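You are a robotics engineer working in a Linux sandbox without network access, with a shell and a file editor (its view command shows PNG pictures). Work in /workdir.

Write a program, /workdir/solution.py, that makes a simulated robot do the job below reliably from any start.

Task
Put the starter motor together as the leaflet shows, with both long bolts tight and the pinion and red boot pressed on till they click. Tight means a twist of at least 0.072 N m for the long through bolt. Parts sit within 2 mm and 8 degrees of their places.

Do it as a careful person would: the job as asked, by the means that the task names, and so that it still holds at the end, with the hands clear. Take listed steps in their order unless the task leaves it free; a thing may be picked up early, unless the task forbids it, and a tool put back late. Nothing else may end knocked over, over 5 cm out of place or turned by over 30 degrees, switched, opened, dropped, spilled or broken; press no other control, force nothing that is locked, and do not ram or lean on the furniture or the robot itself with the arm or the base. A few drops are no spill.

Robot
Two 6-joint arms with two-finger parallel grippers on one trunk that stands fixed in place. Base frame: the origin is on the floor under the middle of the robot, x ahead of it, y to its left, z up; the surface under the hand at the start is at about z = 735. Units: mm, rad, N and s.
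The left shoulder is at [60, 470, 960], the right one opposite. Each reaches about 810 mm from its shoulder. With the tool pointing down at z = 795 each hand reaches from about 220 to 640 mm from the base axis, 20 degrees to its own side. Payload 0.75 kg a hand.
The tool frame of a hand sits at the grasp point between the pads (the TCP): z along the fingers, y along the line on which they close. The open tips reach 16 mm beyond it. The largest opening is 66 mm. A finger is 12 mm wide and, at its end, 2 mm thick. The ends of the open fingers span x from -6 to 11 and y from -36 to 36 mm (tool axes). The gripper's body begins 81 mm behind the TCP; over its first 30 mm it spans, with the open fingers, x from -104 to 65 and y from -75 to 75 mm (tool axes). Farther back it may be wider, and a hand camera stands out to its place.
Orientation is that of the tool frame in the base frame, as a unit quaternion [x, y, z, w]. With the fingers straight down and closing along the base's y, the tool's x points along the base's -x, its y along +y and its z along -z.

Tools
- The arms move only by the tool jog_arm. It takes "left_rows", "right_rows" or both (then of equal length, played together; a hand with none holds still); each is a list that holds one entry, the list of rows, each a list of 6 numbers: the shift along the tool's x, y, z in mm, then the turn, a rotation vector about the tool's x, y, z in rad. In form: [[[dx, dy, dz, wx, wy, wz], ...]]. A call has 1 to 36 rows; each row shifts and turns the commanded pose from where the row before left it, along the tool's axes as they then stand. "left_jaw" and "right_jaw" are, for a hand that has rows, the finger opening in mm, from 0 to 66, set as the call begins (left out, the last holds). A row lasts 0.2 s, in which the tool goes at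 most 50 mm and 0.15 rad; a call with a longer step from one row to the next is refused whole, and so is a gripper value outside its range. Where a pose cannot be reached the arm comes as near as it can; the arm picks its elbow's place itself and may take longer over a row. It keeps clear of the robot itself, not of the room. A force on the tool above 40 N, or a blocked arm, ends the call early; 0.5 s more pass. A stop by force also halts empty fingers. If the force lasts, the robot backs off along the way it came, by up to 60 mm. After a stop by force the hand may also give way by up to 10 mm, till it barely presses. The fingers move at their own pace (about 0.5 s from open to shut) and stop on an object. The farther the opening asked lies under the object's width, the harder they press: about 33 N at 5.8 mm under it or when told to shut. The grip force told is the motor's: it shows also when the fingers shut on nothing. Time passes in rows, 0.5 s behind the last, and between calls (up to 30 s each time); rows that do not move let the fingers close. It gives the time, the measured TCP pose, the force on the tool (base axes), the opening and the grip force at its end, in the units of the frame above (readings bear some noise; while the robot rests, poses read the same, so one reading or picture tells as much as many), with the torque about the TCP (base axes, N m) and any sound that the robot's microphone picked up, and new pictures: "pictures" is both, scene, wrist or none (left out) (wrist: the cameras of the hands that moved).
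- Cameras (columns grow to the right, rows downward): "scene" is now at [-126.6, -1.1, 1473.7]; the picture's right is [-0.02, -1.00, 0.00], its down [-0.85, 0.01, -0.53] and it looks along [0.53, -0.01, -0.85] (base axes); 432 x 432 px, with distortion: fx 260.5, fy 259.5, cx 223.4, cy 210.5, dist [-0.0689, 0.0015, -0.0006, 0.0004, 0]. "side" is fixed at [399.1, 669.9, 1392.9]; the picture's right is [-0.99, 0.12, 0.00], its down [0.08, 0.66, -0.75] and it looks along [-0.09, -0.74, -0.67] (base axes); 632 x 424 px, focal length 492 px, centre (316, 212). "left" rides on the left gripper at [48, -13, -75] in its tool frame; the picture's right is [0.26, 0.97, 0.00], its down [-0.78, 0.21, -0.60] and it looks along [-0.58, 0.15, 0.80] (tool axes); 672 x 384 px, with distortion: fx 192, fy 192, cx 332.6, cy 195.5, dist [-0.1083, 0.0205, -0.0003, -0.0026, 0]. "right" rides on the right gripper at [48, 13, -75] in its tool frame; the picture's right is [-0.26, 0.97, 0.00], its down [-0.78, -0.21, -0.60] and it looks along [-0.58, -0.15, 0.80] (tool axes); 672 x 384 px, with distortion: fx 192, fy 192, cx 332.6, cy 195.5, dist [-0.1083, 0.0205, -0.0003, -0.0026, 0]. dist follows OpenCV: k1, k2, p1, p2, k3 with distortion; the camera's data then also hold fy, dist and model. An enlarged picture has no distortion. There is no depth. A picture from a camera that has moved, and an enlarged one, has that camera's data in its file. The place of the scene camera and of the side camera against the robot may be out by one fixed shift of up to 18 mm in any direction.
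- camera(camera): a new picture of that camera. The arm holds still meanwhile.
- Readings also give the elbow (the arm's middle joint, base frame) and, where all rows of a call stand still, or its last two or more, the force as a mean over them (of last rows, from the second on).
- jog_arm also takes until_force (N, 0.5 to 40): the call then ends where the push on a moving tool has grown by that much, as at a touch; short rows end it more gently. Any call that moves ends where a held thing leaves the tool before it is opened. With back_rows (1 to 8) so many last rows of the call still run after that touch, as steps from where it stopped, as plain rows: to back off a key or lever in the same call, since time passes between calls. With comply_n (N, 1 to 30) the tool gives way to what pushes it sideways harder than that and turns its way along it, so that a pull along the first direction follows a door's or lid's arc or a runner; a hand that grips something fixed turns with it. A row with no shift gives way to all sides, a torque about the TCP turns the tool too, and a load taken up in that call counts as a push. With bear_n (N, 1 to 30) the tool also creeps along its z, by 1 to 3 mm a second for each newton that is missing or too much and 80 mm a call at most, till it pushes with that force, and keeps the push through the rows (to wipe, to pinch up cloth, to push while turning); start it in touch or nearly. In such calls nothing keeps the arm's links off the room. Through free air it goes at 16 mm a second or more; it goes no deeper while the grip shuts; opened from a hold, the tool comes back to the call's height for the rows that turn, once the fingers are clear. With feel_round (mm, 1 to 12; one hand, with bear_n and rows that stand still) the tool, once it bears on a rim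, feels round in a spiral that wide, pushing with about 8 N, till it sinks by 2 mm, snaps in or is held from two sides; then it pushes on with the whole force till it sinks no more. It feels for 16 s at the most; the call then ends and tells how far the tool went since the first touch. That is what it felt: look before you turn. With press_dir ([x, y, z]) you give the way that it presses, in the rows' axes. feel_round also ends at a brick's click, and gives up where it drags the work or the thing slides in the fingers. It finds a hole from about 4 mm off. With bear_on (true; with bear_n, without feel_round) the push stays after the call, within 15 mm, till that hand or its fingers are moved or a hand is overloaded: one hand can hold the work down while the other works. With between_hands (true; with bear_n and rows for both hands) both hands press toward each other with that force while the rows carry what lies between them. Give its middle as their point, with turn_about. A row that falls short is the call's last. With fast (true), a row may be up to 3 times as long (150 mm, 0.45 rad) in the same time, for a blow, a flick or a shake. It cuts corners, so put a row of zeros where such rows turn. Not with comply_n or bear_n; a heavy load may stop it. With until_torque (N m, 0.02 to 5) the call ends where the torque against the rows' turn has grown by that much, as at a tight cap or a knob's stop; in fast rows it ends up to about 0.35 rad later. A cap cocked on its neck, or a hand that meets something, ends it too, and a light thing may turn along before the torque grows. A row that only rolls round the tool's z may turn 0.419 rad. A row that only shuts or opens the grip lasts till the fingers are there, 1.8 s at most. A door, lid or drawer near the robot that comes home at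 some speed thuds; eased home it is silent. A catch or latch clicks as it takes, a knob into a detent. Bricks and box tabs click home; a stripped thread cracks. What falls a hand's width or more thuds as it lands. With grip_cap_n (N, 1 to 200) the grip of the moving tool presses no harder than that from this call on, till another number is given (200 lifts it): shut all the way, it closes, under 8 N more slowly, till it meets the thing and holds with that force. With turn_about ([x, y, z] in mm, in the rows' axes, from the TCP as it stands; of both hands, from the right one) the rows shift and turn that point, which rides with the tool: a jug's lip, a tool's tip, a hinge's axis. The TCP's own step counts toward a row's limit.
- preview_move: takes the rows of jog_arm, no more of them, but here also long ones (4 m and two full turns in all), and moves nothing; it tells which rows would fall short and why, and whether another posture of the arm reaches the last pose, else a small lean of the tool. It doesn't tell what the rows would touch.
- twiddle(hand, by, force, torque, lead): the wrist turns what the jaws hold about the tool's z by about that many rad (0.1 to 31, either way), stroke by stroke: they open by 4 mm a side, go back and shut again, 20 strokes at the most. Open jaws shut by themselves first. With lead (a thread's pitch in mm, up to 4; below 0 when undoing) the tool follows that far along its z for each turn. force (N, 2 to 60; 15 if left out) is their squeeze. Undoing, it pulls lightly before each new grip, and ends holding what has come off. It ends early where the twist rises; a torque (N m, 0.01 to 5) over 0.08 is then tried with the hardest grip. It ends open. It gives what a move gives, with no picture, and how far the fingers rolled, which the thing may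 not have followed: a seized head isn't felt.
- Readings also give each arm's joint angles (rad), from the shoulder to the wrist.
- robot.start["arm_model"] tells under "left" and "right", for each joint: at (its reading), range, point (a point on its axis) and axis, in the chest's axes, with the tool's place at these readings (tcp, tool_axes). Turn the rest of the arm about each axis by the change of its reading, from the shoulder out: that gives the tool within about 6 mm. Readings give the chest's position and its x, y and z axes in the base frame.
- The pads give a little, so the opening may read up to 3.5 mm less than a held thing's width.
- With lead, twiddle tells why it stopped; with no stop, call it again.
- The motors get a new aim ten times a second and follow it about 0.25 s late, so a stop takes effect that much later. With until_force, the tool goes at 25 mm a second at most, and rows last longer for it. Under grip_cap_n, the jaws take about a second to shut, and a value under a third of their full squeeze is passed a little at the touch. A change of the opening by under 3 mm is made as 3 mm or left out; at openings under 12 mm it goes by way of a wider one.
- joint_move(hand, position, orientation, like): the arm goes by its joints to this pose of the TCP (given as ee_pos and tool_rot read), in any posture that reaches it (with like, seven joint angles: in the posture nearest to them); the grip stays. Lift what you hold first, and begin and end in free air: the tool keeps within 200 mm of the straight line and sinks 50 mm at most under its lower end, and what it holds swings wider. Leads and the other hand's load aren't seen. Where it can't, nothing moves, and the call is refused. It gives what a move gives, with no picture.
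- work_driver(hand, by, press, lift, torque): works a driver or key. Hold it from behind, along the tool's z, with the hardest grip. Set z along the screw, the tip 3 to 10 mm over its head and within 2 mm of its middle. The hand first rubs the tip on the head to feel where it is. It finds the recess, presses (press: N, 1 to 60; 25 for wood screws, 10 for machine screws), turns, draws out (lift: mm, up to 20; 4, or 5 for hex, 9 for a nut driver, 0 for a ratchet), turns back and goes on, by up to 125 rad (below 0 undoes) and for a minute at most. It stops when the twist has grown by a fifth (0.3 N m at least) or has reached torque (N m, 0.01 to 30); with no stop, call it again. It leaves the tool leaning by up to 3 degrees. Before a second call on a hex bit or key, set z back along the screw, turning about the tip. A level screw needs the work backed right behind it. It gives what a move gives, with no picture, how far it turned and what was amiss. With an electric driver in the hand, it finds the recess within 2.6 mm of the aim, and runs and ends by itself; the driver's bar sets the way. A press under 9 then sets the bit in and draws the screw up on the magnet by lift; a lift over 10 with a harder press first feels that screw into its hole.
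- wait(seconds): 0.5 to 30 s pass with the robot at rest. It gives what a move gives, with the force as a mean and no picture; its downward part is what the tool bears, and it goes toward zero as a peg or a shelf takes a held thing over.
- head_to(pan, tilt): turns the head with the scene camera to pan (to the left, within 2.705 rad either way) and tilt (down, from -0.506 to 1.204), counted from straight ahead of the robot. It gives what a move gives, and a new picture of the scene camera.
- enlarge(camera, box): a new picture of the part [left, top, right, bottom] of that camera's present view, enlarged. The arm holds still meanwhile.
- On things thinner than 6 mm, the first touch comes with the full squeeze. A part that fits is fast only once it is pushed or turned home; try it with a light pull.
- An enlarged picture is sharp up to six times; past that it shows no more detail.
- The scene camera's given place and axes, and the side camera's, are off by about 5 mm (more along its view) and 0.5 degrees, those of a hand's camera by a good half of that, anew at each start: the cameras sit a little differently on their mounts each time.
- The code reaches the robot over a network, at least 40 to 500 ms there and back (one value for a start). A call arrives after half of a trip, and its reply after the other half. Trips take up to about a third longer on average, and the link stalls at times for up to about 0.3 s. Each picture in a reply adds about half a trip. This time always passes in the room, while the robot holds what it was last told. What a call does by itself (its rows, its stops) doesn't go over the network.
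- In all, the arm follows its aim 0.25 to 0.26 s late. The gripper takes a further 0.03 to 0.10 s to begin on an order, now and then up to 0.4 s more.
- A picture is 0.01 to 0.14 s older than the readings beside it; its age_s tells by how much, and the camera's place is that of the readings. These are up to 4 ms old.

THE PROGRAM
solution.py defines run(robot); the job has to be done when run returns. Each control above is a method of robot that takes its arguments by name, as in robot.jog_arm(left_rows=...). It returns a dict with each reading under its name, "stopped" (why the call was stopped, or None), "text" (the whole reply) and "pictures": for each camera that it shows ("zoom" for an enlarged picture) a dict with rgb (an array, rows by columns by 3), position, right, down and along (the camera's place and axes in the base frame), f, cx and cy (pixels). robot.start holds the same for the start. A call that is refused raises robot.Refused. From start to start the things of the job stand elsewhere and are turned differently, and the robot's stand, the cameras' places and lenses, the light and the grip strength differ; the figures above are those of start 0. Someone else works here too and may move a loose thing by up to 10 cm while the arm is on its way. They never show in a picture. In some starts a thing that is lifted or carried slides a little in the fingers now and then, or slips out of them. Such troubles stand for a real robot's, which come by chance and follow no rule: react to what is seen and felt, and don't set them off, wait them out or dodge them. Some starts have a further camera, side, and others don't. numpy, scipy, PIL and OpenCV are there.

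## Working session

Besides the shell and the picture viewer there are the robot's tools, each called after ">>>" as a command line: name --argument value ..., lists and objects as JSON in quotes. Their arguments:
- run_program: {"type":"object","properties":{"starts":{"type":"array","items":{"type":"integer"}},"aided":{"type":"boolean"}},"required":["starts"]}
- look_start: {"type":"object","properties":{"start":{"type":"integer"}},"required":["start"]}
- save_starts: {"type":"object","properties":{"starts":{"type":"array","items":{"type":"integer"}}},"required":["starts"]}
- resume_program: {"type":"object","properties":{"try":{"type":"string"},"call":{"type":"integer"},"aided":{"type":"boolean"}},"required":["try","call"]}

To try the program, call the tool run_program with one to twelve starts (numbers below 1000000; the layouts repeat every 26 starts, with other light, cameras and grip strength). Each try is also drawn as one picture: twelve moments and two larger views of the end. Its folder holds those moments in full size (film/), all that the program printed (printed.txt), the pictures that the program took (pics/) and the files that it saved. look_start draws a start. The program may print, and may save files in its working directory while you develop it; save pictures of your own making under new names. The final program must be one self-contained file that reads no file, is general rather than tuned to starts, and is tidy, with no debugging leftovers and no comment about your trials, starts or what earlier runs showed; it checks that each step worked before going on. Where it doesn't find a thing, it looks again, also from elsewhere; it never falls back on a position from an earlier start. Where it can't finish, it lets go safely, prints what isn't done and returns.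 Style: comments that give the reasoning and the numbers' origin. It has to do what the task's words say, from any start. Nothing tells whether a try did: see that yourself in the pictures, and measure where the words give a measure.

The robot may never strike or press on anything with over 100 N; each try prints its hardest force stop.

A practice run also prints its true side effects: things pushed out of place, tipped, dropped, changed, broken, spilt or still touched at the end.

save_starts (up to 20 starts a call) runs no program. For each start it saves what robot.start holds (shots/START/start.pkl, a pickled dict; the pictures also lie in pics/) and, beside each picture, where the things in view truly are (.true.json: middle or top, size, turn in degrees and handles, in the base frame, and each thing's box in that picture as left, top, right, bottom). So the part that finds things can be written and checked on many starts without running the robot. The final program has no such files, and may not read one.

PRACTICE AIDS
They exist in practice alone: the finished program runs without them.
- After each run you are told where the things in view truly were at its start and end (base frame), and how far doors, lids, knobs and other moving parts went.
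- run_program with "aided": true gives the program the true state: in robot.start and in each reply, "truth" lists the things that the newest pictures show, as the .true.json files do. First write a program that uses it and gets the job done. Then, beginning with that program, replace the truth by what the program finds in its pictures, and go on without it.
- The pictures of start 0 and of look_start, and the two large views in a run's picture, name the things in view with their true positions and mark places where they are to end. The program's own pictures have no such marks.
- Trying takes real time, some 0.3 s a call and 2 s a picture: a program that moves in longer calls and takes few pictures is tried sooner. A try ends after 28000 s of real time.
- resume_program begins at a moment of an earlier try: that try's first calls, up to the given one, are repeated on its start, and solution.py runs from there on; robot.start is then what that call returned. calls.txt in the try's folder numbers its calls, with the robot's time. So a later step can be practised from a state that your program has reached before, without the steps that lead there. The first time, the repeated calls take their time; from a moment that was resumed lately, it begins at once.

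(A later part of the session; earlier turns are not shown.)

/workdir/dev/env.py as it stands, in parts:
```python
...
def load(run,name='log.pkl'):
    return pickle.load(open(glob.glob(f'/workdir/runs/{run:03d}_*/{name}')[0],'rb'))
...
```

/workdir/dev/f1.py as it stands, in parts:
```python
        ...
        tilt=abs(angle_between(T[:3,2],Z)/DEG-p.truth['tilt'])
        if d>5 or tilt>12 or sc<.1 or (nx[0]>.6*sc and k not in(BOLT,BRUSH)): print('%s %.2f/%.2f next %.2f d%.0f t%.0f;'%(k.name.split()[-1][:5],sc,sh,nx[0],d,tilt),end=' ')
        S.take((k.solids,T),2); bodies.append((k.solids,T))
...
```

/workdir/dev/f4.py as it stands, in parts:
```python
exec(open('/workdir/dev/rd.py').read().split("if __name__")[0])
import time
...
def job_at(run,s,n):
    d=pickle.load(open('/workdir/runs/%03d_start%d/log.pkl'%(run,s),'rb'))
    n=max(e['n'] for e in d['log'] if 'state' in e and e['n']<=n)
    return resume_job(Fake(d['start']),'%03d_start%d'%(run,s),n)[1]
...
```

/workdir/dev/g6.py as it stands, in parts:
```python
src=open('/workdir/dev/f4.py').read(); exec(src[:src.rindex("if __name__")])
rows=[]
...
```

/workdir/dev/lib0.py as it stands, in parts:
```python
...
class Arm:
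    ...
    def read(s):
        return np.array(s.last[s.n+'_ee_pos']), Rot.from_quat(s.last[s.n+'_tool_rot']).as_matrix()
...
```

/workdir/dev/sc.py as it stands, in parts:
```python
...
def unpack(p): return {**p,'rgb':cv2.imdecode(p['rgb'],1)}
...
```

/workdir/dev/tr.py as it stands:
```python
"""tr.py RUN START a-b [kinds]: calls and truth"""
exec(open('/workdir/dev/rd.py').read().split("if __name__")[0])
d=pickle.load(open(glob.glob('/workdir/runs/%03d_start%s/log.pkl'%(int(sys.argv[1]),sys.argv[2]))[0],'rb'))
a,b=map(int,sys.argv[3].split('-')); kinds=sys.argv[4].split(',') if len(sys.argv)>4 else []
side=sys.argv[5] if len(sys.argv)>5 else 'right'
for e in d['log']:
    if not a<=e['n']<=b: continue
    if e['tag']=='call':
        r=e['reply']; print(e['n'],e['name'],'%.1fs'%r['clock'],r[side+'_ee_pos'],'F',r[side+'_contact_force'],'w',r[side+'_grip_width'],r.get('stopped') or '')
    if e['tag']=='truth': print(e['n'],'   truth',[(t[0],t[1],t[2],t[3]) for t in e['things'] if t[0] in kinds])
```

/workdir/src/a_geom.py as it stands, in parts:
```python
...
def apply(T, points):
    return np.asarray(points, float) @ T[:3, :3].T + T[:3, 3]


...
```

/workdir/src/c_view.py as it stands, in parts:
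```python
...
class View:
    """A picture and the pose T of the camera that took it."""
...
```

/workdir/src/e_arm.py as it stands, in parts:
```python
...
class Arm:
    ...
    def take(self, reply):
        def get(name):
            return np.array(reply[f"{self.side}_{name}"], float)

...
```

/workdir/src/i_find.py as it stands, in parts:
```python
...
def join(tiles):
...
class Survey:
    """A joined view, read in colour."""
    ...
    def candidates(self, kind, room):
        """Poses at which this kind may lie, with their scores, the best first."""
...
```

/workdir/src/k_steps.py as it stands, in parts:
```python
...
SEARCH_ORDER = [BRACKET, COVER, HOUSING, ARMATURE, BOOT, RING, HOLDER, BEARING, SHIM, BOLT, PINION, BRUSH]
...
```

View /tmp/a.png

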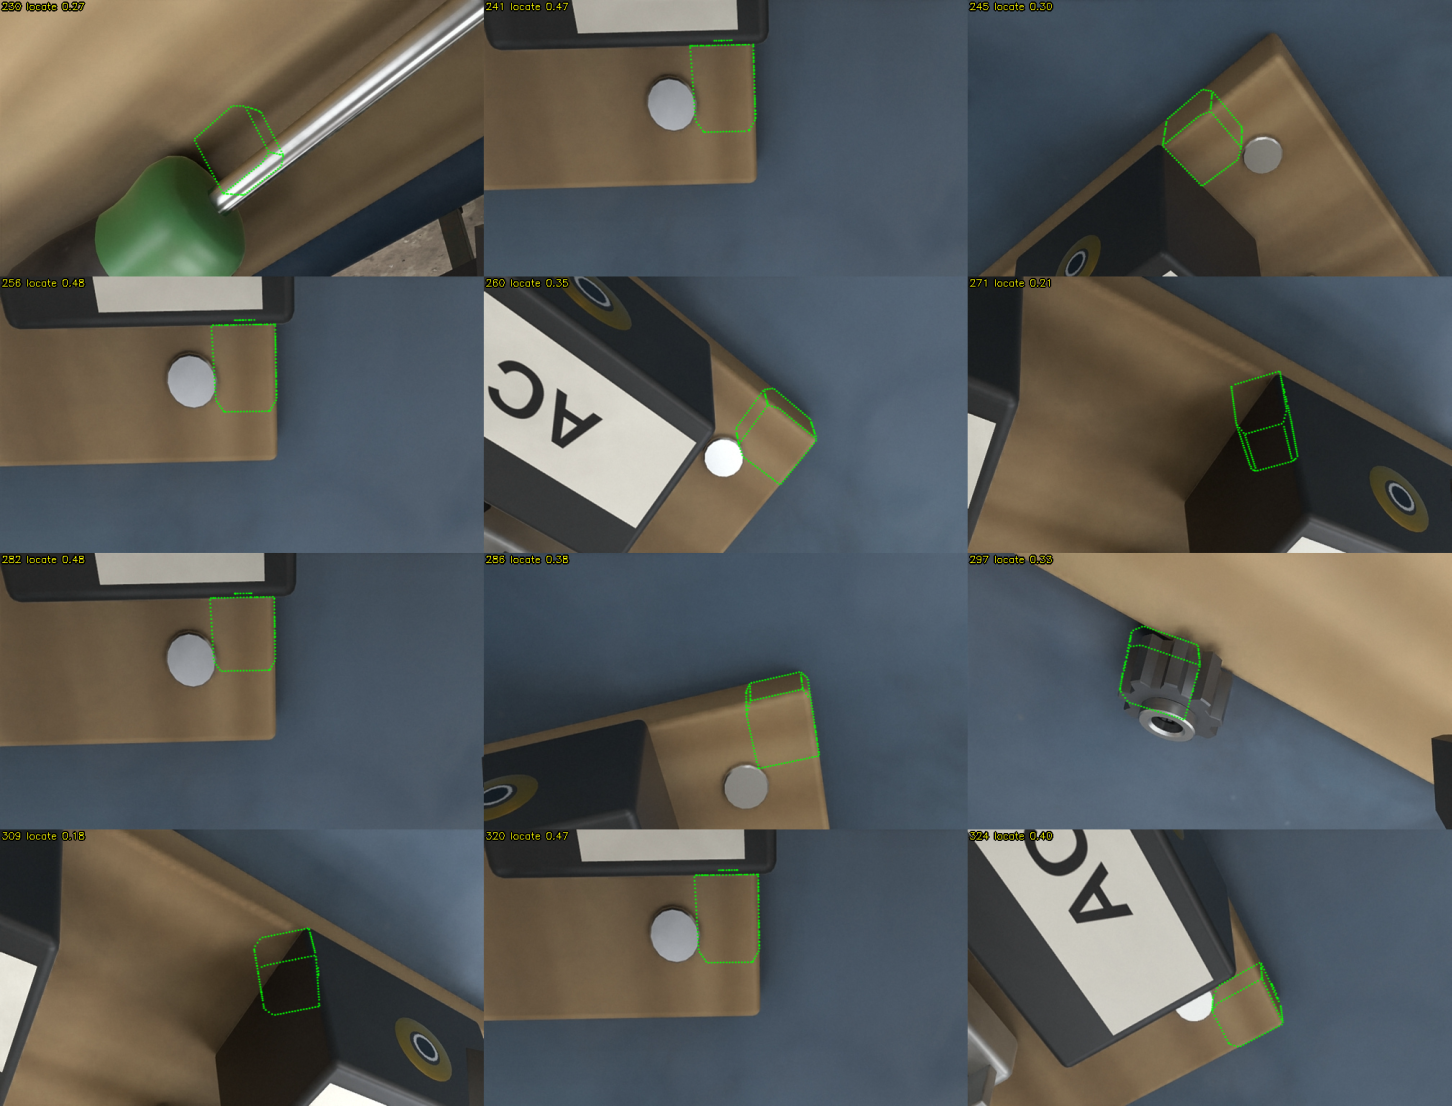

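```bash
cd /workdir; cat dev/sc.py dev/env.py; cat src/c_view.py; nproc
```

```text
exec(open('/workdir/dev/env.py').read()); sys.path.append('/workdir/dev')
def unpack(p): return {**p,'rgb':cv2.imdecode(p['rgb'],1)}
def tiles(d): return [View(unpack(l['pic'])) for l in d['log'] if l['tag']=='tile']
def full(d): return [View(unpack(l['pic'])) for l in d['log'] if l['tag']=='scene'][0]
def ortho(views,z,x0=200,x1=720,y0=-480,y1=480,s=1.5):
    xs=np.arange(x1,x0,-1/s); ys=np.arange(y1,y0,-1/s)
    P=np.stack([*np.meshgrid(xs,ys,indexing='ij'),np.full((len(xs),len(ys)),z)],-1)
    out=np.zeros(P.shape,np.uint8)
    for v in views:
        px=v.project(P).astype(np.float32); m=v.shows(P,1)
        out[m]=cv2.remap(v.rgb,px[...,0],px[...,1],cv2.INTER_LINEAR)[m]
    return out
exec(open('/workdir/dev/helpers.py').read())
def mosaic(views,s=1.5):
    eye=views[0].eye; x1,y1=720,500
    f=s*(eye[2]-745)
    rgb=ortho(views,745,x0=200,x1=x1,y0=-y1,y1=y1,s=s)
    return View(dict(rgb=rgb,f=f,cx=(y1-eye[1])*s,cy=(x1-eye[0])*s),pose(eye,np.c_[-Y,-X,-Z]))
def true_parts(truth):
    out=truth_parts(truth)
    for p in out:
        t=p.truth
        if t.get('tilt'):
            p.T=pose(t['centre'])@spin((t['yaw'])*DEG)@pose(axes=rot(Y*t['tilt']*DEG))@pose(-p.kind.middle)
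    return out
def silhouette(view,body):
    px=view.project(apply(body[1],surface(body[0],6))); lo=np.maximum(px.min(0)-2,0).astype(int); hi=np.minimum(px.max(0)+3,[view.width,view.height]).astype(int)
    g=np.stack(np.meshgrid(np.arange(lo[0],hi[0]),np.arange(lo[1],hi[1])),-1).reshape(-1,2)
    return g[np.isfinite(depth_along([body],view.eye,view.rays(g)))]
"""exec all src parts into this namespace"""
import glob, pickle, sys, os, time
for _f in sorted(glob.glob('/workdir/src/[a-y]_*.py')):
    exec(compile(open(_f).read(), _f, 'exec'))
np.set_printoptions(precision=2,suppress=True,linewidth=170)
def load(run,name='log.pkl'):
    return pickle.load(open(glob.glob(f'/workdir/runs/{run:03d}_*/{name}')[0],'rb'))
def draw(view,bodies,k=2,others=(),pitch=None,crop=None,cols=((0,255,0),(255,0,255),(0,255,255),(255,128,0))):
    im=cv2.resize(view.rgb[...,::-1],None,fx=k,fy=k,interpolation=cv2.INTER_CUBIC)
    allp=[]
    for i,(solids,T) in enumerate(bodies):
        p,t=visible_edges(solids,T,view,pitch or 4/view.scale(T[:3,3]),[b for j,b in enumerate(bodies) if j!=i]+list(others))
        px=(view.project(apply(T,p))+0.5)*k-0.5; allp.append(px)
        for u,v in px: cv2.circle(im,(int(u*16),int(v*16)),10,cols[i%len(cols)],-1,cv2.LINE_AA,4)
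    if crop is not None and len(allp[0]):
        c=(allp[0].min(0)+allp[0].max(0))/2
        return cv2.getRectSubPix(im,crop,(float(int(c[0])),float(int(c[1]))))
    return im
def sheet(ims,cols,out='/tmp/a.png',scale=1):
    h=max(i.shape[0] for i in ims); w=max(i.shape[1] for i in ims); rows=(len(ims)+cols-1)//cols
    M=np.zeros((rows*h,cols*w,3),np.uint8)
    for k,i in enumerate(ims): M[k//cols*h:k//cols*h+i.shape[0],k%cols*w:k%cols*w+i.shape[1]]=i
    if scale!=1: M=cv2.resize(M,None,fx=scale,fy=scale,interpolation=cv2.INTER_AREA)
    cv2.imwrite(out,M)
def label(im,s):
    cv2.putText(im,str(s),(2,13),0,0.45,(0,0,0),3); cv2.putText(im,str(s),(2,13),0,0.45,(0,255,255),1); return im
def loads(run,name='log.pkl'):
    return {int(f.split('start')[1].split('/')[0]):pickle.load(open(f,'rb')) for f in sorted(glob.glob(f'/workdir/runs/{run:03d}_*/{name}'))}
PAL=[(255,0,0),(0,160,0),(0,0,255),(200,0,200),(0,160,200),(90,90,90),(200,160,0),(0,0,0)]
def plot(series,xr,yr,w=330,h=240,title=''):
    im=np.full((h,w,3),255,np.uint8); f=lambda x,y:(int((x-xr[0])/(xr[1]-xr[0])*w),int(h-(y-yr[0])/(yr[1]-yr[0])*h))
    def ticks(r):
        s=10**np.floor(np.log10((r[1]-r[0])/3)); s*=[1,2,5][int(np.searchsorted([2,5],(r[1]-r[0])/3/s,'right'))]; return np.arange(np.ceil(r[0]/s),r[1]/s)*s
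    for x in ticks(xr): cv2.line(im,f(x,yr[0]),f(x,yr[1]),(215,)*3); cv2.putText(im,'%g'%x,(f(x,0)[0],h-3),0,.33,(0,0,0))
    for y in ticks(yr): cv2.line(im,f(xr[0],y),f(xr[1],y),(215,)*3); cv2.putText(im,'%g'%y,(1,f(0,y)[1]),0,.33,(0,0,0))
    for k,s in enumerate(series):
        for x,y in s: cv2.circle(im,f(x,y),2,PAL[k%8],-1)
    cv2.putText(im,title,(30,12),0,.4,(0,0,0)); cv2.rectangle(im,(0,0),(w-1,h-1),(0,0,0)); return im


# ---------------------------------------------------------------------------
# Pictures, and fitting a model's edges to them
# ---------------------------------------------------------------------------

def camera_pose(picture):
    axes = np.c_[picture["right"], picture["down"], picture["along"]]
    return pose(picture["position"], Rotation.from_matrix(axes).as_matrix())


class View:
    """A picture and the pose T of the camera that took it."""

    def __init__(self, picture, T=None):
        self.rgb = picture["rgb"]
        self.height, self.width = self.rgb.shape[:2]
        self.f = np.array([picture["f"], picture.get("fy", picture["f"])], float)
        self.centre = np.array([picture["cx"], picture["cy"]], float)
        self.dist = picture.get("dist")
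        self.T = camera_pose(picture) if T is None else T
        self.near = []  # the bodies that ride with the camera and hide things from it
        self._slopes = {}

    @property
    def eye(self):
        return self.T[:3, 3]

    @property
    def matrix(self):
        return np.array([[self.f[0], 0, self.centre[0]], [0, self.f[1], self.centre[1]], [0, 0, 1]])

    def reduced(self, factor):
        """The same view with fewer pixels."""
        rgb = cv2.resize(self.rgb, None, fx=factor, fy=factor, interpolation=cv2.INTER_AREA)
        (f, fy), (cx, cy) = self.f * factor, (self.centre + 0.5) * factor - 0.5
        view = View({"rgb": rgb, "f": f, "fy": fy, "cx": cx, "cy": cy, "dist": self.dist}, self.T)
        view.near = self.near
        return view

    def project(self, points):
        local = (np.asarray(points, float) - self.eye) @ self.T[:3, :3]
        xy = local[..., :2] / np.maximum(local[..., 2:], 1e-3)
        if self.dist is not None:
            k1, k2, p1, p2, k3 = self.dist
            x, y = xy[..., 0], xy[..., 1]
            r2 = np.minimum(x * x + y * y, 6.0)
            g = 1 + r2 * (k1 + r2 * (k2 + r2 * k3))
            xy = np.stack([x * g + 2 * p1 * x * y + p2 * (r2 + 2 * x * x),
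                           y * g + p1 * (r2 + 2 * y * y) + 2 * p2 * x * y], -1)
        return xy * self.f + self.centre

    def rays(self, pixels):
        xy = (np.asarray(pixels, float).reshape(-1, 2) - self.centre) / self.f
        if self.dist is not None:
            xy = cv2.undistortPoints(xy[:, None], np.eye(3), np.asarray(self.dist, float))[:, 0]
        return unit(np.c_[xy, np.ones(len(xy))] @ self.T[:3, :3].T)

    def at_height(self, pixels, z):
        rays = self.rays(pixels)
        return self.eye + rays * (z - self.eye[2]) / rays[:, 2:]

    def mask(self, body, others=()):
        """The pixels that show this body."""
        solids, T = body
        corners = self.project(apply(T, np.vstack([solid.bounds for solid in solids])))
        low, high = (np.clip(c, 0, [self.width, self.height]).astype(int) for c in (corners.min(0), corners.max(0) + 1))
        patch = np.stack(np.meshgrid(*map(np.arange, low, high)), -1).reshape(-1, 2)
        mask = np.zeros((self.height, self.width), bool)
        for pixels in np.array_split(patch, len(patch) // 40000 + 1):
            rays = self.rays(pixels)
            seen = pixels[depth_along([body], self.eye, rays) < depth_along(others, self.eye, rays)]
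            mask[seen[:, 1], seen[:, 0]] = True
        return mask

    def shows(self, points, margin=0):
        u, v = np.moveaxis(self.project(points), -1, 0)
        ahead = (np.asarray(points, float) - self.eye) @ self.T[:3, 2] > 5
        return ahead & (u >= margin) & (v >= margin) & (u < self.width - 1 - margin) & (v < self.height - 1 - margin)

    def scale(self, point):
        """Pixels per mm at a point."""
        return self.f[0] / max((point - self.eye) @ self.T[:3, 2], 5.0)

    def slopes(self, blur):
        """The colour gradient as a tensor (xx, xy, yy). It is taken against the level midway between
        an edge's two sides, so that neither its size nor its place depends on the light. Colour
        counts double, since shading and wood grain change brightness more than hue."""
        if blur not in self._slopes:
            image, window = cv2.GaussianBlur(self.rgb.astype(np.float32), (0, 0), blur), np.ones((int(8 * blur) + 1,) * 2)
            level = cv2.blur((cv2.dilate(image, window) + cv2.erode(image, window)) / 2 + 25, (3, 3))
            gx, gy = (cv2.Scharr(image, cv2.CV_32F, *d) * (blur / 32) / level for d in ((1, 0), (0, 1)))
            gx, gy = (2 * g - g.mean(2, keepdims=True) for g in (gx, gy))
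            self._slopes[blur] = np.dstack([(gx * gx).mean(2), (gx * gy).mean(2), (gy * gy).mean(2)])
        return self._slopes[blur]

    def strength(self, pixels, normals, blur):
        """How much the picture changes across edges with these normals, less
        what it changes along them. pixels: (edges, trials, 2)."""
        pixels = pixels.astype(np.float32)
        t = cv2.remap(self.slopes(blur), pixels[..., 0], pixels[..., 1], cv2.INTER_LINEAR)
        nx, ny = normals[:, :1].astype(np.float32), normals[:, 1:].astype(np.float32)
        across = t[..., 0] * nx * nx + 2 * t[..., 1] * nx * ny + t[..., 2] * ny * ny
        along = t[..., 0] + t[..., 2] - across
        return np.sqrt(np.maximum(across - 4 * along, 0))


# A step of some 7 % in brightness gives this strength; grain stays well under it.
EDGE_LEVEL = 0.025
# A model laid on the wrong thing finds about this share of its edges.
CHANCE = 0.2


def edge_pixels(view, T, points, tangents):
    world = apply(T, points)
    pixels = view.project(world)
    run = unit(view.project(world + 0.05 * tangents @ T[:3, :3].T) - pixels)
    return pixels, np.c_[-run[:, 1], run[:, 0]]


def saturate(strength):
    return strength ** 2 / (strength ** 2 + EDGE_LEVEL ** 2)


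def nearest_edges(view, pixels, normals, reach, blur):
    """For each edge point: the offset along its normal to the likeliest edge
    in the picture within about `reach` pixels, and a weight for it."""
    offsets = np.arange(-math.ceil(2.5 * reach + 1), math.ceil(2.5 * reach + 1) + 0.1, 0.5)
    s = view.strength(pixels[:, None] + offsets[None, :, None] * normals[:, None], normals, blur)
    left, mid, right = s[:, :-2], s[:, 1:-1], s[:, 2:]
    peak = (mid > left) & (mid >= right)
    where = offsets[1:-1] + 0.25 * (left - right) / np.minimum(left - 2 * mid + right, -1e-9) * peak
    weight = peak * saturate(mid) * np.exp(-0.5 * (where / reach) ** 2)
    total = weight.sum(1) + 1e-9
    return (weight * where).sum(1) / total, total / (total + 0.3)


def best_shift(view, pixels, normals, radius, step, blur):
    """The shift of the whole outline that lays it best on edges, and its score."""
    ticks = np.arange(-math.ceil(radius / step), math.ceil(radius / step) + 1) * step
    shifts = np.stack(np.meshgrid(ticks, ticks), -1).reshape(-1, 2)
    shifts = shifts[np.linalg.norm(shifts, axis=1) <= radius + step / 2][:32000]
    score = saturate(view.strength(pixels[:, None] + shifts[None], normals, blur)).mean(0)
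    return shifts[score.argmax()], score.max()


def pixel_jacobian(view, world, normals, pivot):
    """How far each edge point moves along its normal for each part of a step."""
    base = view.project(world)
    gradient = np.stack([((view.project(world + 0.01 * d) - base) * normals).sum(1) for d in (X, Y, Z)], 1) / 0.01
    return np.hstack([gradient, np.cross(world - pivot, gradient)])


class Fit(NamedTuple):
    T: np.ndarray
    share: float  # of the model's visible edges, found in the picture
    length: float  # of those edges, in pixels
    covariance: np.ndarray

    @property
    def evidence(self):
        """Edges found count for the pose, edges missed against it."""
        return (self.share - CHANCE) * self.length


def fit_edges(solids, T, views, spread, others=(), start=4.0, anchor=None):
    """Refine the pose T of a body on the edges in the views. spread: how far
    (3 mm, 3 rad, along the world's axes) the pose may lie from the anchor; start: how many pixels."""
    anchor = T if anchor is None else anchor
    prior = np.diag(1 / np.square(spread)) if np.ndim(spread) == 1 else np.linalg.inv(spread)
    reaches = [r for r in (12.0, 8.0, 5.5, 4.0, 2.8, 2.0, 1.4, 1.0) if r <= start] + [0.8]
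    for stage, reach in enumerate(reaches):
        if stage % 3 == 0:
            edges = [visible_edges(solids, T, v, 3 / v.scale(T[:3, 3]), others) for v in views]
        for _ in range(2):
            H, g, found = prior.copy(), prior @ gap(T, anchor), np.zeros(0)
            for view, (points, tangents) in zip(views, edges):
                if len(points) < 8:
                    continue
                pixels, normals = edge_pixels(view, T, points, tangents)
                offset, weight = nearest_edges(view, pixels, normals, reach, 1.0 if reach < 3 else 2.0)
                J = pixel_jacobian(view, apply(T, points), normals, T[:3, 3])
                # Neighbouring points err together, so each counts as if 1.5 px unsure.
                w = weight / max(1.5, reach) ** 2
                H += J.T @ (J * w[:, None])
                g += J.T @ (w * offset)
                found = np.r_[found, weight]
            T = nudge(T, np.linalg.solve(H, g))
    return Fit(T, found.sum() / max(len(found), 1), 3 * len(found), np.linalg.inv(H))


def slide_to_edges(solids, T, view, radius, others=()):
    """Move T across the line of sight, by up to radius mm, to where its edges fit best."""
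    scale = view.scale(T[:3, 3])
    points, tangents = visible_edges(solids, T, view, 5 / scale, others)
    if len(points) < 8:
        return T, -np.inf
    every = max(1, len(points) // 250)
    pixels, normals = edge_pixels(view, T, points[::every], tangents[::every])
    step = max(1.5, radius * scale / 30)
    shift, score = best_shift(view, pixels, normals, radius * scale, step, 2.0 if step < 3 else 3.0)
    centre = apply(T, points.mean(0))
    old, new = view.rays([view.project(centre), view.project(centre) + shift])
    return nudge(T, np.r_[(new - old) * np.linalg.norm(centre - view.eye), 0, 0, 0]), (score - 1.5 * CHANCE) * len(points)


def match(solids, guesses, view, doubt, spread, others, keep=2, start=8):
    """The best fit that comes of these guesses, each up to `doubt` mm off across the view."""
    slid = sorted((slide_to_edges(solids, T, view, doubt, others) for T in guesses), key=lambda s: -s[1])
    best = max((fit_edges(solids, T, [view], spread, others, start) for T, _ in slid[:keep]), key=lambda fit: fit.evidence)
    return fit_edges(solids, best.T, [view], spread, others, 2)
2
```

```bash
cd /workdir; cat > dev/g7.py <<'E'
"""survey candidates with truth labels; run start..."""
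src=open('/workdir/dev/f4.py').read(); exec(src[:src.rindex("if __name__")])
out=[]
for run,s in [tuple(map(int,a.split(':'))) for a in sys.argv[1:]]:
    d=pickle.load(open('/workdir/runs/%03d_start%d/log.pkl'%(run,s),'rb')); j=job_at(run,s,100)
    T=[e for e in d['log'] if e['tag']=='tile']; first=[e for k,e in enumerate(T) if e['n']==T[0]['n']+k]
    truth=[e for e in d['log'] if e['tag']=='truth' and e['n']<=first[-1]['n']]
    things={(t[0],tuple(t[1])) for e in truth for t in e['things']}
    sv=Survey(join([View(unpack(e['pic']),j.scene.T) for e in first])); room=j.room
    for p in room.parts: p.T=None
    txt=[]
    for part in sorted(room.parts,key=lambda p:SEARCH_ORDER.index(p.kind)):
        c=sv.candidates(part.kind,room); nm=part.kind.name.split()[-1]; row=[]
        for score,share,P in c:
            m=apply(P,part.kind.middle); ok=any(n==nm and np.linalg.norm(m-q)<26 for n,q in things)
            out.append((run,s,nm,score,share,ok,m)); row.append((score,ok))
        good=[r[0] for r in row if r[1]]; bad=[r[0] for r in row if not r[1]]
        txt.append('%s %.2f/%.2f'%(nm[:4],max(good,default=-1),max(bad,default=0)))
        if c and c[0][0]>0.03: part.T=c[0][2]; sv.take(part.body,2)
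    print(s,' '.join(txt),flush=True)
E
(python3 dev/g7.py 63:130 63:131 63:132 63:134 63:135 63:136 > /tmp/g7a.txt &  python3 dev/g7.py 63:140 63:141 63:142 63:144 63:145 63:146 > /tmp/g7b.txt; wait); cat /tmp/g7a.txt /tmp/g7b.txt
python3 - <<'E'
import pickle,glob,collections,numpy as np
M=collections.defaultdict(list)
for f in glob.glob('/workdir/runs/063*/log.pkl')+glob.glob('/workdir/runs/059*/log.pkl')+glob.glob('/workdir/runs/06[01]*/log.pkl'):
    if 'start140' in f or 'start145' in f: continue
    for e in pickle.load(open(f,'rb'))['log']:
        if e.get('what') in('locate','inspect','pregrasp','hold'): M[e['kind'].split()[-1],e['what']].append(e['share'])
for k in sorted({k for k,_ in M}):
    print(k,' | '.join('%s n%d %s med %.2f'%(w[:4],len(M[k,w]),np.sort(M[k,w])[:4].round(2),np.median(M[k,w])) for w in('locate','inspect','pregrasp','hold') if M[k,w]))
E
```

```text
130 brac 0.31/0.01 cove 0.34/0.01 hous 0.23/0.13 arma 0.22/0.03 boot 0.30/0.09 ring 0.53/-0.01 hold 0.26/-0.01 bear 0.20/0.00 shim 0.61/0.05 bolt 0.37/0.21 bolt 0.36/0.21 pini 0.25/0.08 brus 0.38/0.06 brus 0.34/0.06
131 brac 0.34/0.01 cove 0.35/-0.01 hous 0.24/0.06 arma 0.23/0.05 boot 0.26/0.09 ring 0.55/0.01 hold 0.33/0.00 bear 0.25/0.00 shim 0.56/0.05 bolt 0.41/0.21 bolt 0.40/0.21 pini 0.23/0.04 brus 0.35/0.04 brus 0.32/0.04
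132 brac 0.32/0.03 cove 0.35/0.00 hous 0.27/0.11 arma 0.21/0.02 boot 0.31/0.09 ring 0.56/0.00 hold 0.32/-0.01 bear 0.29/0.00 shim 0.63/0.05 bolt 0.40/0.22 bolt 0.33/0.09 pini 0.20/0.05 brus 0.38/0.04 brus 0.37/0.04
134 brac 0.35/0.04 cove 0.35/0.04 hous 0.26/0.07 arma 0.22/0.05 boot 0.20/0.11 ring 0.58/-0.02 hold 0.32/-0.00 bear 0.31/0.00 shim 0.61/0.04 bolt 0.41/0.23 bolt 0.36/0.19 pini 0.20/0.05 brus 0.36/0.05 brus 0.34/0.05
135 brac 0.34/0.01 cove 0.36/0.02 hous 0.04/0.05 arma 0.22/0.06 boot 0.29/0.07 ring 0.56/0.00 hold 0.27/-0.00 bear 0.23/-0.00 shim 0.59/0.05 bolt 0.39/0.23 bolt 0.21/0.10 pini 0.24/0.07 brus 0.38/0.09 brus 0.34/0.09
136 brac 0.33/-0.00 cove 0.36/0.02 hous 0.26/0.04 arma 0.19/0.03 boot 0.30/0.07 ring 0.54/-0.02 hold 0.28/-0.01 bear 0.23/0.00 shim 0.59/0.05 bolt 0.32/0.15 bolt 0.32/0.12 pini 0.19/0.06 brus 0.39/0.10 brus 0.31/0.10
140 brac 0.32/0.02 cove 0.33/0.02 hous 0.27/0.08 arma 0.22/0.09 boot 0.31/0.08 ring 0.60/-0.01 hold 0.31/0.00 bear 0.23/0.00 shim 0.63/0.05 bolt 0.38/0.20 bolt 0.37/0.11 pini 0.14/0.02 brus 0.32/0.07 brus -1.00/0.07
141 brac 0.31/0.02 cove 0.36/0.01 hous 0.26/0.11 arma 0.23/0.02 boot 0.33/0.07 ring 0.53/0.02 hold 0.28/0.01 bear 0.25/0.07 shim 0.37/0.05 bolt 0.37/0.08 bolt 0.35/0.08 pini 0.22/0.07 brus 0.36/0.08 brus 0.32/0.08
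142 brac 0.27/0.02 cove 0.31/0.00 hous 0.25/0.09 arma 0.18/0.04 boot 0.20/0.08 ring 0.50/0.01 hold 0.18/0.06 bear 0.18/0.00 shim 0.23/0.06 bolt 0.37/0.23 bolt 0.35/0.23 pini 0.23/0.05 brus 0.35/0.19 brus 0.33/0.19
144 brac 0.32/0.02 cove 0.34/-0.02 hous 0.26/0.07 arma 0.23/0.02 boot 0.26/0.08 ring 0.57/0.00 hold 0.30/0.02 bear 0.21/0.00 shim 0.61/0.47 bolt 0.38/0.23 bolt 0.26/0.23 pini -1.00/0.03 brus 0.38/0.11 brus 0.32/0.11
145 brac 0.33/0.02 cove 0.34/0.02 hous 0.27/0.10 arma 0.21/0.10 boot 0.31/0.06 ring 0.55/0.40 hold 0.29/0.23 bear 0.27/0.01 shim 0.63/0.03 bolt 0.35/0.06 bolt 0.29/0.09 pini -1.00/0.19 brus 0.34/0.08 brus 0.33/0.08
146 brac 0.35/0.02 cove 0.34/0.02 hous 0.25/0.08 arma 0.28/0.03 boot 0.28/0.10 ring 0.58/0.00 hold 0.28/0.04 bear 0.30/0.00 shim 0.63/0.03 bolt 0.29/0.15 bolt 0.23/0.15 pini 0.19/0.03 brus 0.36/0.22 brus 0.34/0.22
armature loca n24 [0.43 0.48 0.48 0.49] med 0.55 | insp n25 [0.45 0.45 0.46 0.48] med 0.52 | preg n24 [0.47 0.47 0.47 0.47] med 0.52 | hold n84 [0.43 0.44 0.45 0.46] med 0.51
bearing loca n23 [0.65 0.65 0.65 0.65] med 0.67 | insp n23 [0.63 0.63 0.63 0.64] med 0.66 | preg n23 [0.59 0.6  0.6  0.6 ] med 0.63 | hold n80 [0.57 0.57 0.57 0.57] med 0.61
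bolt loca n74 [0.   0.   0.07 0.1 ] med 0.65 | insp n51 [0.09 0.11 0.12 0.18] med 0.59 | preg n48 [0.04 0.11 0.17 0.21] med 0.65 | hold n168 [0.1  0.12 0.12 0.15] med 0.66
boot loca n49 [0.23 0.26 0.5  0.55] med 0.63 | insp n27 [0.35 0.62 0.63 0.64] med 0.68 | preg n40 [0.03 0.56 0.58 0.58] med 0.66 | hold n106 [0.37 0.39 0.47 0.48] med 0.62
bracket loca n22 [0.57 0.58 0.6  0.6 ] med 0.61 | preg n11 [0.58 0.59 0.59 0.6 ] med 0.61 | hold n22 [0.56 0.58 0.58 0.58] med 0.60
brush loca n75 [0.   0.   0.2  0.21] med 0.65 | insp n54 [0.1  0.11 0.12 0.12] med 0.62 | preg n55 [0.02 0.04 0.18 0.18] med 0.67 | hold n179 [0.46 0.51 0.51 0.52] med 0.62
cover loca n22 [0.07 0.5  0.51 0.51] med 0.55 | insp n21 [0.46 0.47 0.49 0.49] med 0.52 | preg n21 [0.49 0.5  0.5  0.5 ] med 0.52 | hold n71 [0.45 0.45 0.46 0.46] med 0.49
holder loca n23 [0.59 0.59 0.6  0.6 ] med 0.62 | insp n23 [0.55 0.56 0.57 0.58] med 0.59 | preg n23 [0.57 0.57 0.58 0.58] med 0.60 | hold n79 [0.54 0.55 0.55 0.56] med 0.59
housing loca n27 [0.22 0.28 0.32 0.35] med 0.58 | insp n22 [0.55 0.55 0.56 0.57] med 0.60 | preg n22 [0.48 0.48 0.49 0.5 ] med 0.59 | hold n69 [0.52 0.53 0.53 0.53] med 0.59
pinion loca n23 [0.15 0.47 0.53 0.54] med 0.58 | insp n30 [0.35 0.48 0.49 0.54] med 0.56 | preg n22 [0.48 0.52 0.52 0.52] med 0.56 | hold n50 [0.49 0.49 0.5  0.51] med 0.57
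ring loca n24 [0.61 0.63 0.63 0.63] med 0.66 | insp n45 [0.3  0.31 0.31 0.33] med 0.57 | preg n24 [0.51 0.61 0.61 0.63] med 0.64 | hold n88 [0.34 0.35 0.42 0.42] med 0.59
shim loca n35 [0.06 0.12 0.16 0.22] med 0.62 | insp n25 [0.15 0.2  0.21 0.21] med 0.68 | preg n25 [0.12 0.13 0.6  0.61] med 0.66 | hold n70 [0.11 0.11 0.22 0.52] med 0.62
```

```bash
cd /workdir; for s in 135 131 144; do echo "== $s"; python3 dev/rd.py 63 $s | cut -c1-150 | grep -v " refit \| motor \| nip \| stroke \| ear \| head \| turned " | grep -B7 -A5 "trouble" | grep -v "press boot\|touch boot\|no.*click\|passed its limit" | head -48; done
```

```text
== 135
378 626s inspect ring [-1.7 -0.2 -0.1|2.9 -0.2 0.2] free=[1.1 -2.0 4.7|8.2 4.0 -0.0] free_share=0.61 0.43
381 633s inspect ring [-0.7 0.6 -0.4|-0.6 -0.8 0.1] free=[1.2 -1.8 4.1|8.9 3.7 -0.2] free_share=0.65 0.45
391 656s centre ring [-0.2 -0.3 -0.2|0.1 0.2 -0.4] lean=18 cost=3.85 ring=[1.3 -2.0 0.0]
392 jog_arm {'right_jaw': 57.2} ['stopped in row 3 (right hand): the held thing left the tool; the commanded pose is now the measured one']
397 662s inspect ring [0.3 -0.4 0.3|0.1 -0.4 0.0] free=[0.4 -0.4 0.3|0.2 -0.4 0.0] free_share=0.66 0.66
397 662s begin  task=8
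399 670s locate housi 0.40
399 670s trouble  why=there is no way to take hold of the housing
403 681s locate housi 0.32
414 704s locate housi 0.28
425 725s locate housi 0.22
436 745s locate housi 0.58
436 745s plan housi cost=15.92 arm=left lean=45
--
1323 2289s plan boot cost=4.86 arm=right lean=17.00
--
1351 2334s plan boot cost=4.85 arm=right lean=17.00
--
1380 2379s plan boot cost=4.88 arm=right lean=17.00
--
1411 2432s plan boot cost=5.09 arm=right lean=17.00
--
1443 2481s plan boot cost=5.09 arm=right lean=17.00
--
1470 2527s plan boot cost=5.44 arm=right lean=17.00
--
== 131
185 340s inspect brush [0.1 0.4 0.9|-0.9 0.1 0.4] free=[-0.3 0.4 1.4|-1.0 0.6 0.2] free_share=0.63 0.62
185 340s begin  task=6
188 351s locate armat 0.54
188 351s plan armat cost=9.30 arm=left lean=36
190 358s pregrasp armat 0.50
196 367s grasp armat [0.6 -0.6 0.3]
198 369s shut armat width=34.50
199 371s trouble  why=the armature has left the fingers
214 399s locate armat 0.55
214 399s plan armat cost=9.26 arm=left lean=36
216 406s pregrasp armat 0.52
219 411s grasp armat [0.3 0.2 -0.3]
221 414s shut armat width=34.80
== 144
1216 jog_arm {} ['heard: snap']
1216 2100s press pinio push=36 F=[-0.1 -1.4 30.1] z=864.64
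1220 2103s inspect pinio [-0.4 -0.4 -0.3|0.0 -0.5 3.7] free=[-0.4 -0.5 -0.3|0.0 -0.5 3.7] free_share=0.58 0.58
1220 2103s begin  task=15
1222 2111s locate boot 0.63
1222 2111s detour boot cost=21.86 arm=right lean=42
1224 2134s pregrasp boot 0.03
1224 2134s trouble  why=the boot is not where it was
1237 2151s locate boot 0.60
1237 2151s detour boot cost=40.53 arm=left lean=114
1239 2182s pregrasp boot 0.62
1243 2189s grasp boot [0.1 0.4 0.4]
1245 2191s shut boot width=12.60
--
1296 2308s hold boot [0.6 0.1 -1.2|0.4 -0.4 -0.2] 0.55
1300 2314s hold boot [-0.4 -0.1 0.7|-0.2 0.1 0.2] 0.53
1302 2318s settled boot [0.4 -0.3 0.7]
   lower 12.5(0.7,1.3) 6.6(0.4,0.6) 4.8(0.8,1.5) 2.6(0.7,2.2) 0.7(0.4,2.3)
1314 2334s inspect boot [-0.6 -1.2 2.1|0.6 -1.4 0.1] free=[-0.7 -1.2 2.4|0.5 -1.5 -0.2] free_share=0.69 0.69
1314 2334s plan boot cost=2.84 arm=right lean=12.00
1333 2380s plan boot cost=4.89 arm=right lean=17.00
1344 jog_arm {} ['heard: snap']
```

```bash
cd /workdir; f(){ python3 dev/tr.py "$@" | sed -e 's/\.0//g' | awk '/truth/{k=$0; sub(/^[0-9]+ /,"",k); if(k==p) next; p=k} {print}' | cut -c1-250; }; f 63 131 196-216 armature left; echo; f 63 135 398-437 housing,armature left | grep truth; echo; f 63 144 1314-1333 boot,bracket,pinion right; f 63 144 1220-1240 boot right | grep truth; rm -f /tmp/a.png; python3 dev/rd.py 63 135 398-437 locate > /dev/null
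```

```text
196 jog_arm 367.1s [448.2, 153.5, 804.9] F [0.1, -0.3, 0.6] w 44.9 
197 jog_arm 368.1s [448.3, 153.5, 805] F [-1.3, 2.7, 0.7] w 34.5 
198 jog_arm 369.2s [448.4, 153.4, 805] F [-0.9, 1.4, -0.3] w 34.5 
199 jog_arm 371.2s [451.2, 151.5, 827.2] F [0.9, -1.9, -0.1] w 11.3 
200 jog_arm 372.4s [451.3, 151.6, 827.2] F [1.3, -2.5, 1.9] w 11.3 
201 jog_arm 373.8s [450.3, 152.4, 826.7] F [-0.7, 1, -1.1] w 19.1 
202 joint_move 374.6s [449.9, 152.6, 826.5] F [-1.2, 3.4, 0.4] w 19.1 
203 jog_arm 376.6s [451.4, 152, 845.9] F [1.7, -2.1, -1] w 19.1 
204 jog_arm 382.5s [322.5, 516.8, 959.6] F [3.6, -0.1, 1] w 65.8 
205    truth [('armature', [453, 161, 795], 7, 0)]
213 jog_arm 399.3s [450.1, 158.2, 904.6] F [0.7, -0.7, 0.3] w 65.8 
215 jog_arm 405.6s [448, 151.6, 836.1] F [1.1, -1, -0.5] w 44.7 

399    truth [('armature', [417, -119, 798], 89, 0), ('housing', [334, 203, 763], 122, 0)]

1314    truth [('bracket', [381, -64, 756], -102, 0), ('pinion', [379, -64, 842], -92, 0), ('boot', [339, -56, 766], 137, 0)]
1315 jog_arm 2344.7s [343.2, -65.9, 877.3] F [-2.5, -3, -0.1] w 0 
1316 jog_arm 2347.9s [349.3, -59.8, 832.2] F [-2.6, -4.1, 21.9] w 0 
1317    truth [('bracket', [385, -59, 756], -103, 0), ('pinion', [383, -59, 842], -94, 0), ('boot', [344, -50, 766], 136, 0)]
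1318    truth [('bracket', [385, -59, 756], -103, 0), ('pinion', [383, -58, 842], -94, 0), ('boot', [344, -50, 766], 136, 0)]
1319    truth [('bracket', [385, -59, 756], -103, 0), ('pinion', [383, -58, 842], -94, 0), ('boot', [344, -49, 766], 136, 0)]
1320 joint_move 2356.2s [348.9, -60.5, 832.8] F [-2.4, -2.9, -0.9] w 0 
1321 jog_arm 2358.7s [354.9, -50, 832.3] F [-5.7, -6.2, 24.6] w 0 
1322    truth [('bracket', [390, -52, 756], -108, 0), ('pinion', [388, -51, 842], -98, 0), ('boot', [349, -39, 766], 132, 0)]
1323    truth [('bracket', [390, -51, 756], -108, 0), ('pinion', [388, -51, 842], -98, 0), ('boot', [349, -39, 766], 131, 0)]
1324    truth [('bracket', [390, -51, 756], -108, 0), ('pinion', [388, -51, 842], -98, 0), ('boot', [350, -39, 766], 131, 0)]
1325 joint_move 2366.8s [354.5, -50.4, 832.7] F [-1.6, -2, 0.5] w 0 
1326 jog_arm 2369.1s [360.5, -40.2, 832] F [-7.6, -8, 30.1] w 0 
1327 joint_move 2370s [360.3, -39.8, 832] F [-1, 1, 5.4] w 0 
1328 jog_arm 2372.4s [360.8, -39.8, 831.9] F [-7.7, -7.8, 30.6] w 0 
1329 joint_move 2373.2s [360.3, -39.6, 831.9] F [-0.2, 1.5, 4.1] w 0 
1330 jog_arm 2375.7s [360.3, -38.9, 828.5] F [0.8, 2.8, -0.3] w 0 stopped in row 9 (right hand): the force on the tool passed its limit at 40 N (the readings are from after the stop); the commanded pose is now the measured one
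1331 jog_arm 2377.1s [359.9, -39.4, 828] F [1.4, 3.7, 0.2] w 8 
1332 joint_move 2377.8s [359.9, -39.3, 827.8] F [2, 3.3, -0.6] w 8 
1333 jog_arm 2379.8s [359.8, -40.1, 844.8] F [0.4, 0.4, -0.3] w 8 
1220    truth [('boot', [510, -38, 753], -166, 90)]
1224    truth [('boot', [458, 35, 753], -172, 90)]
```

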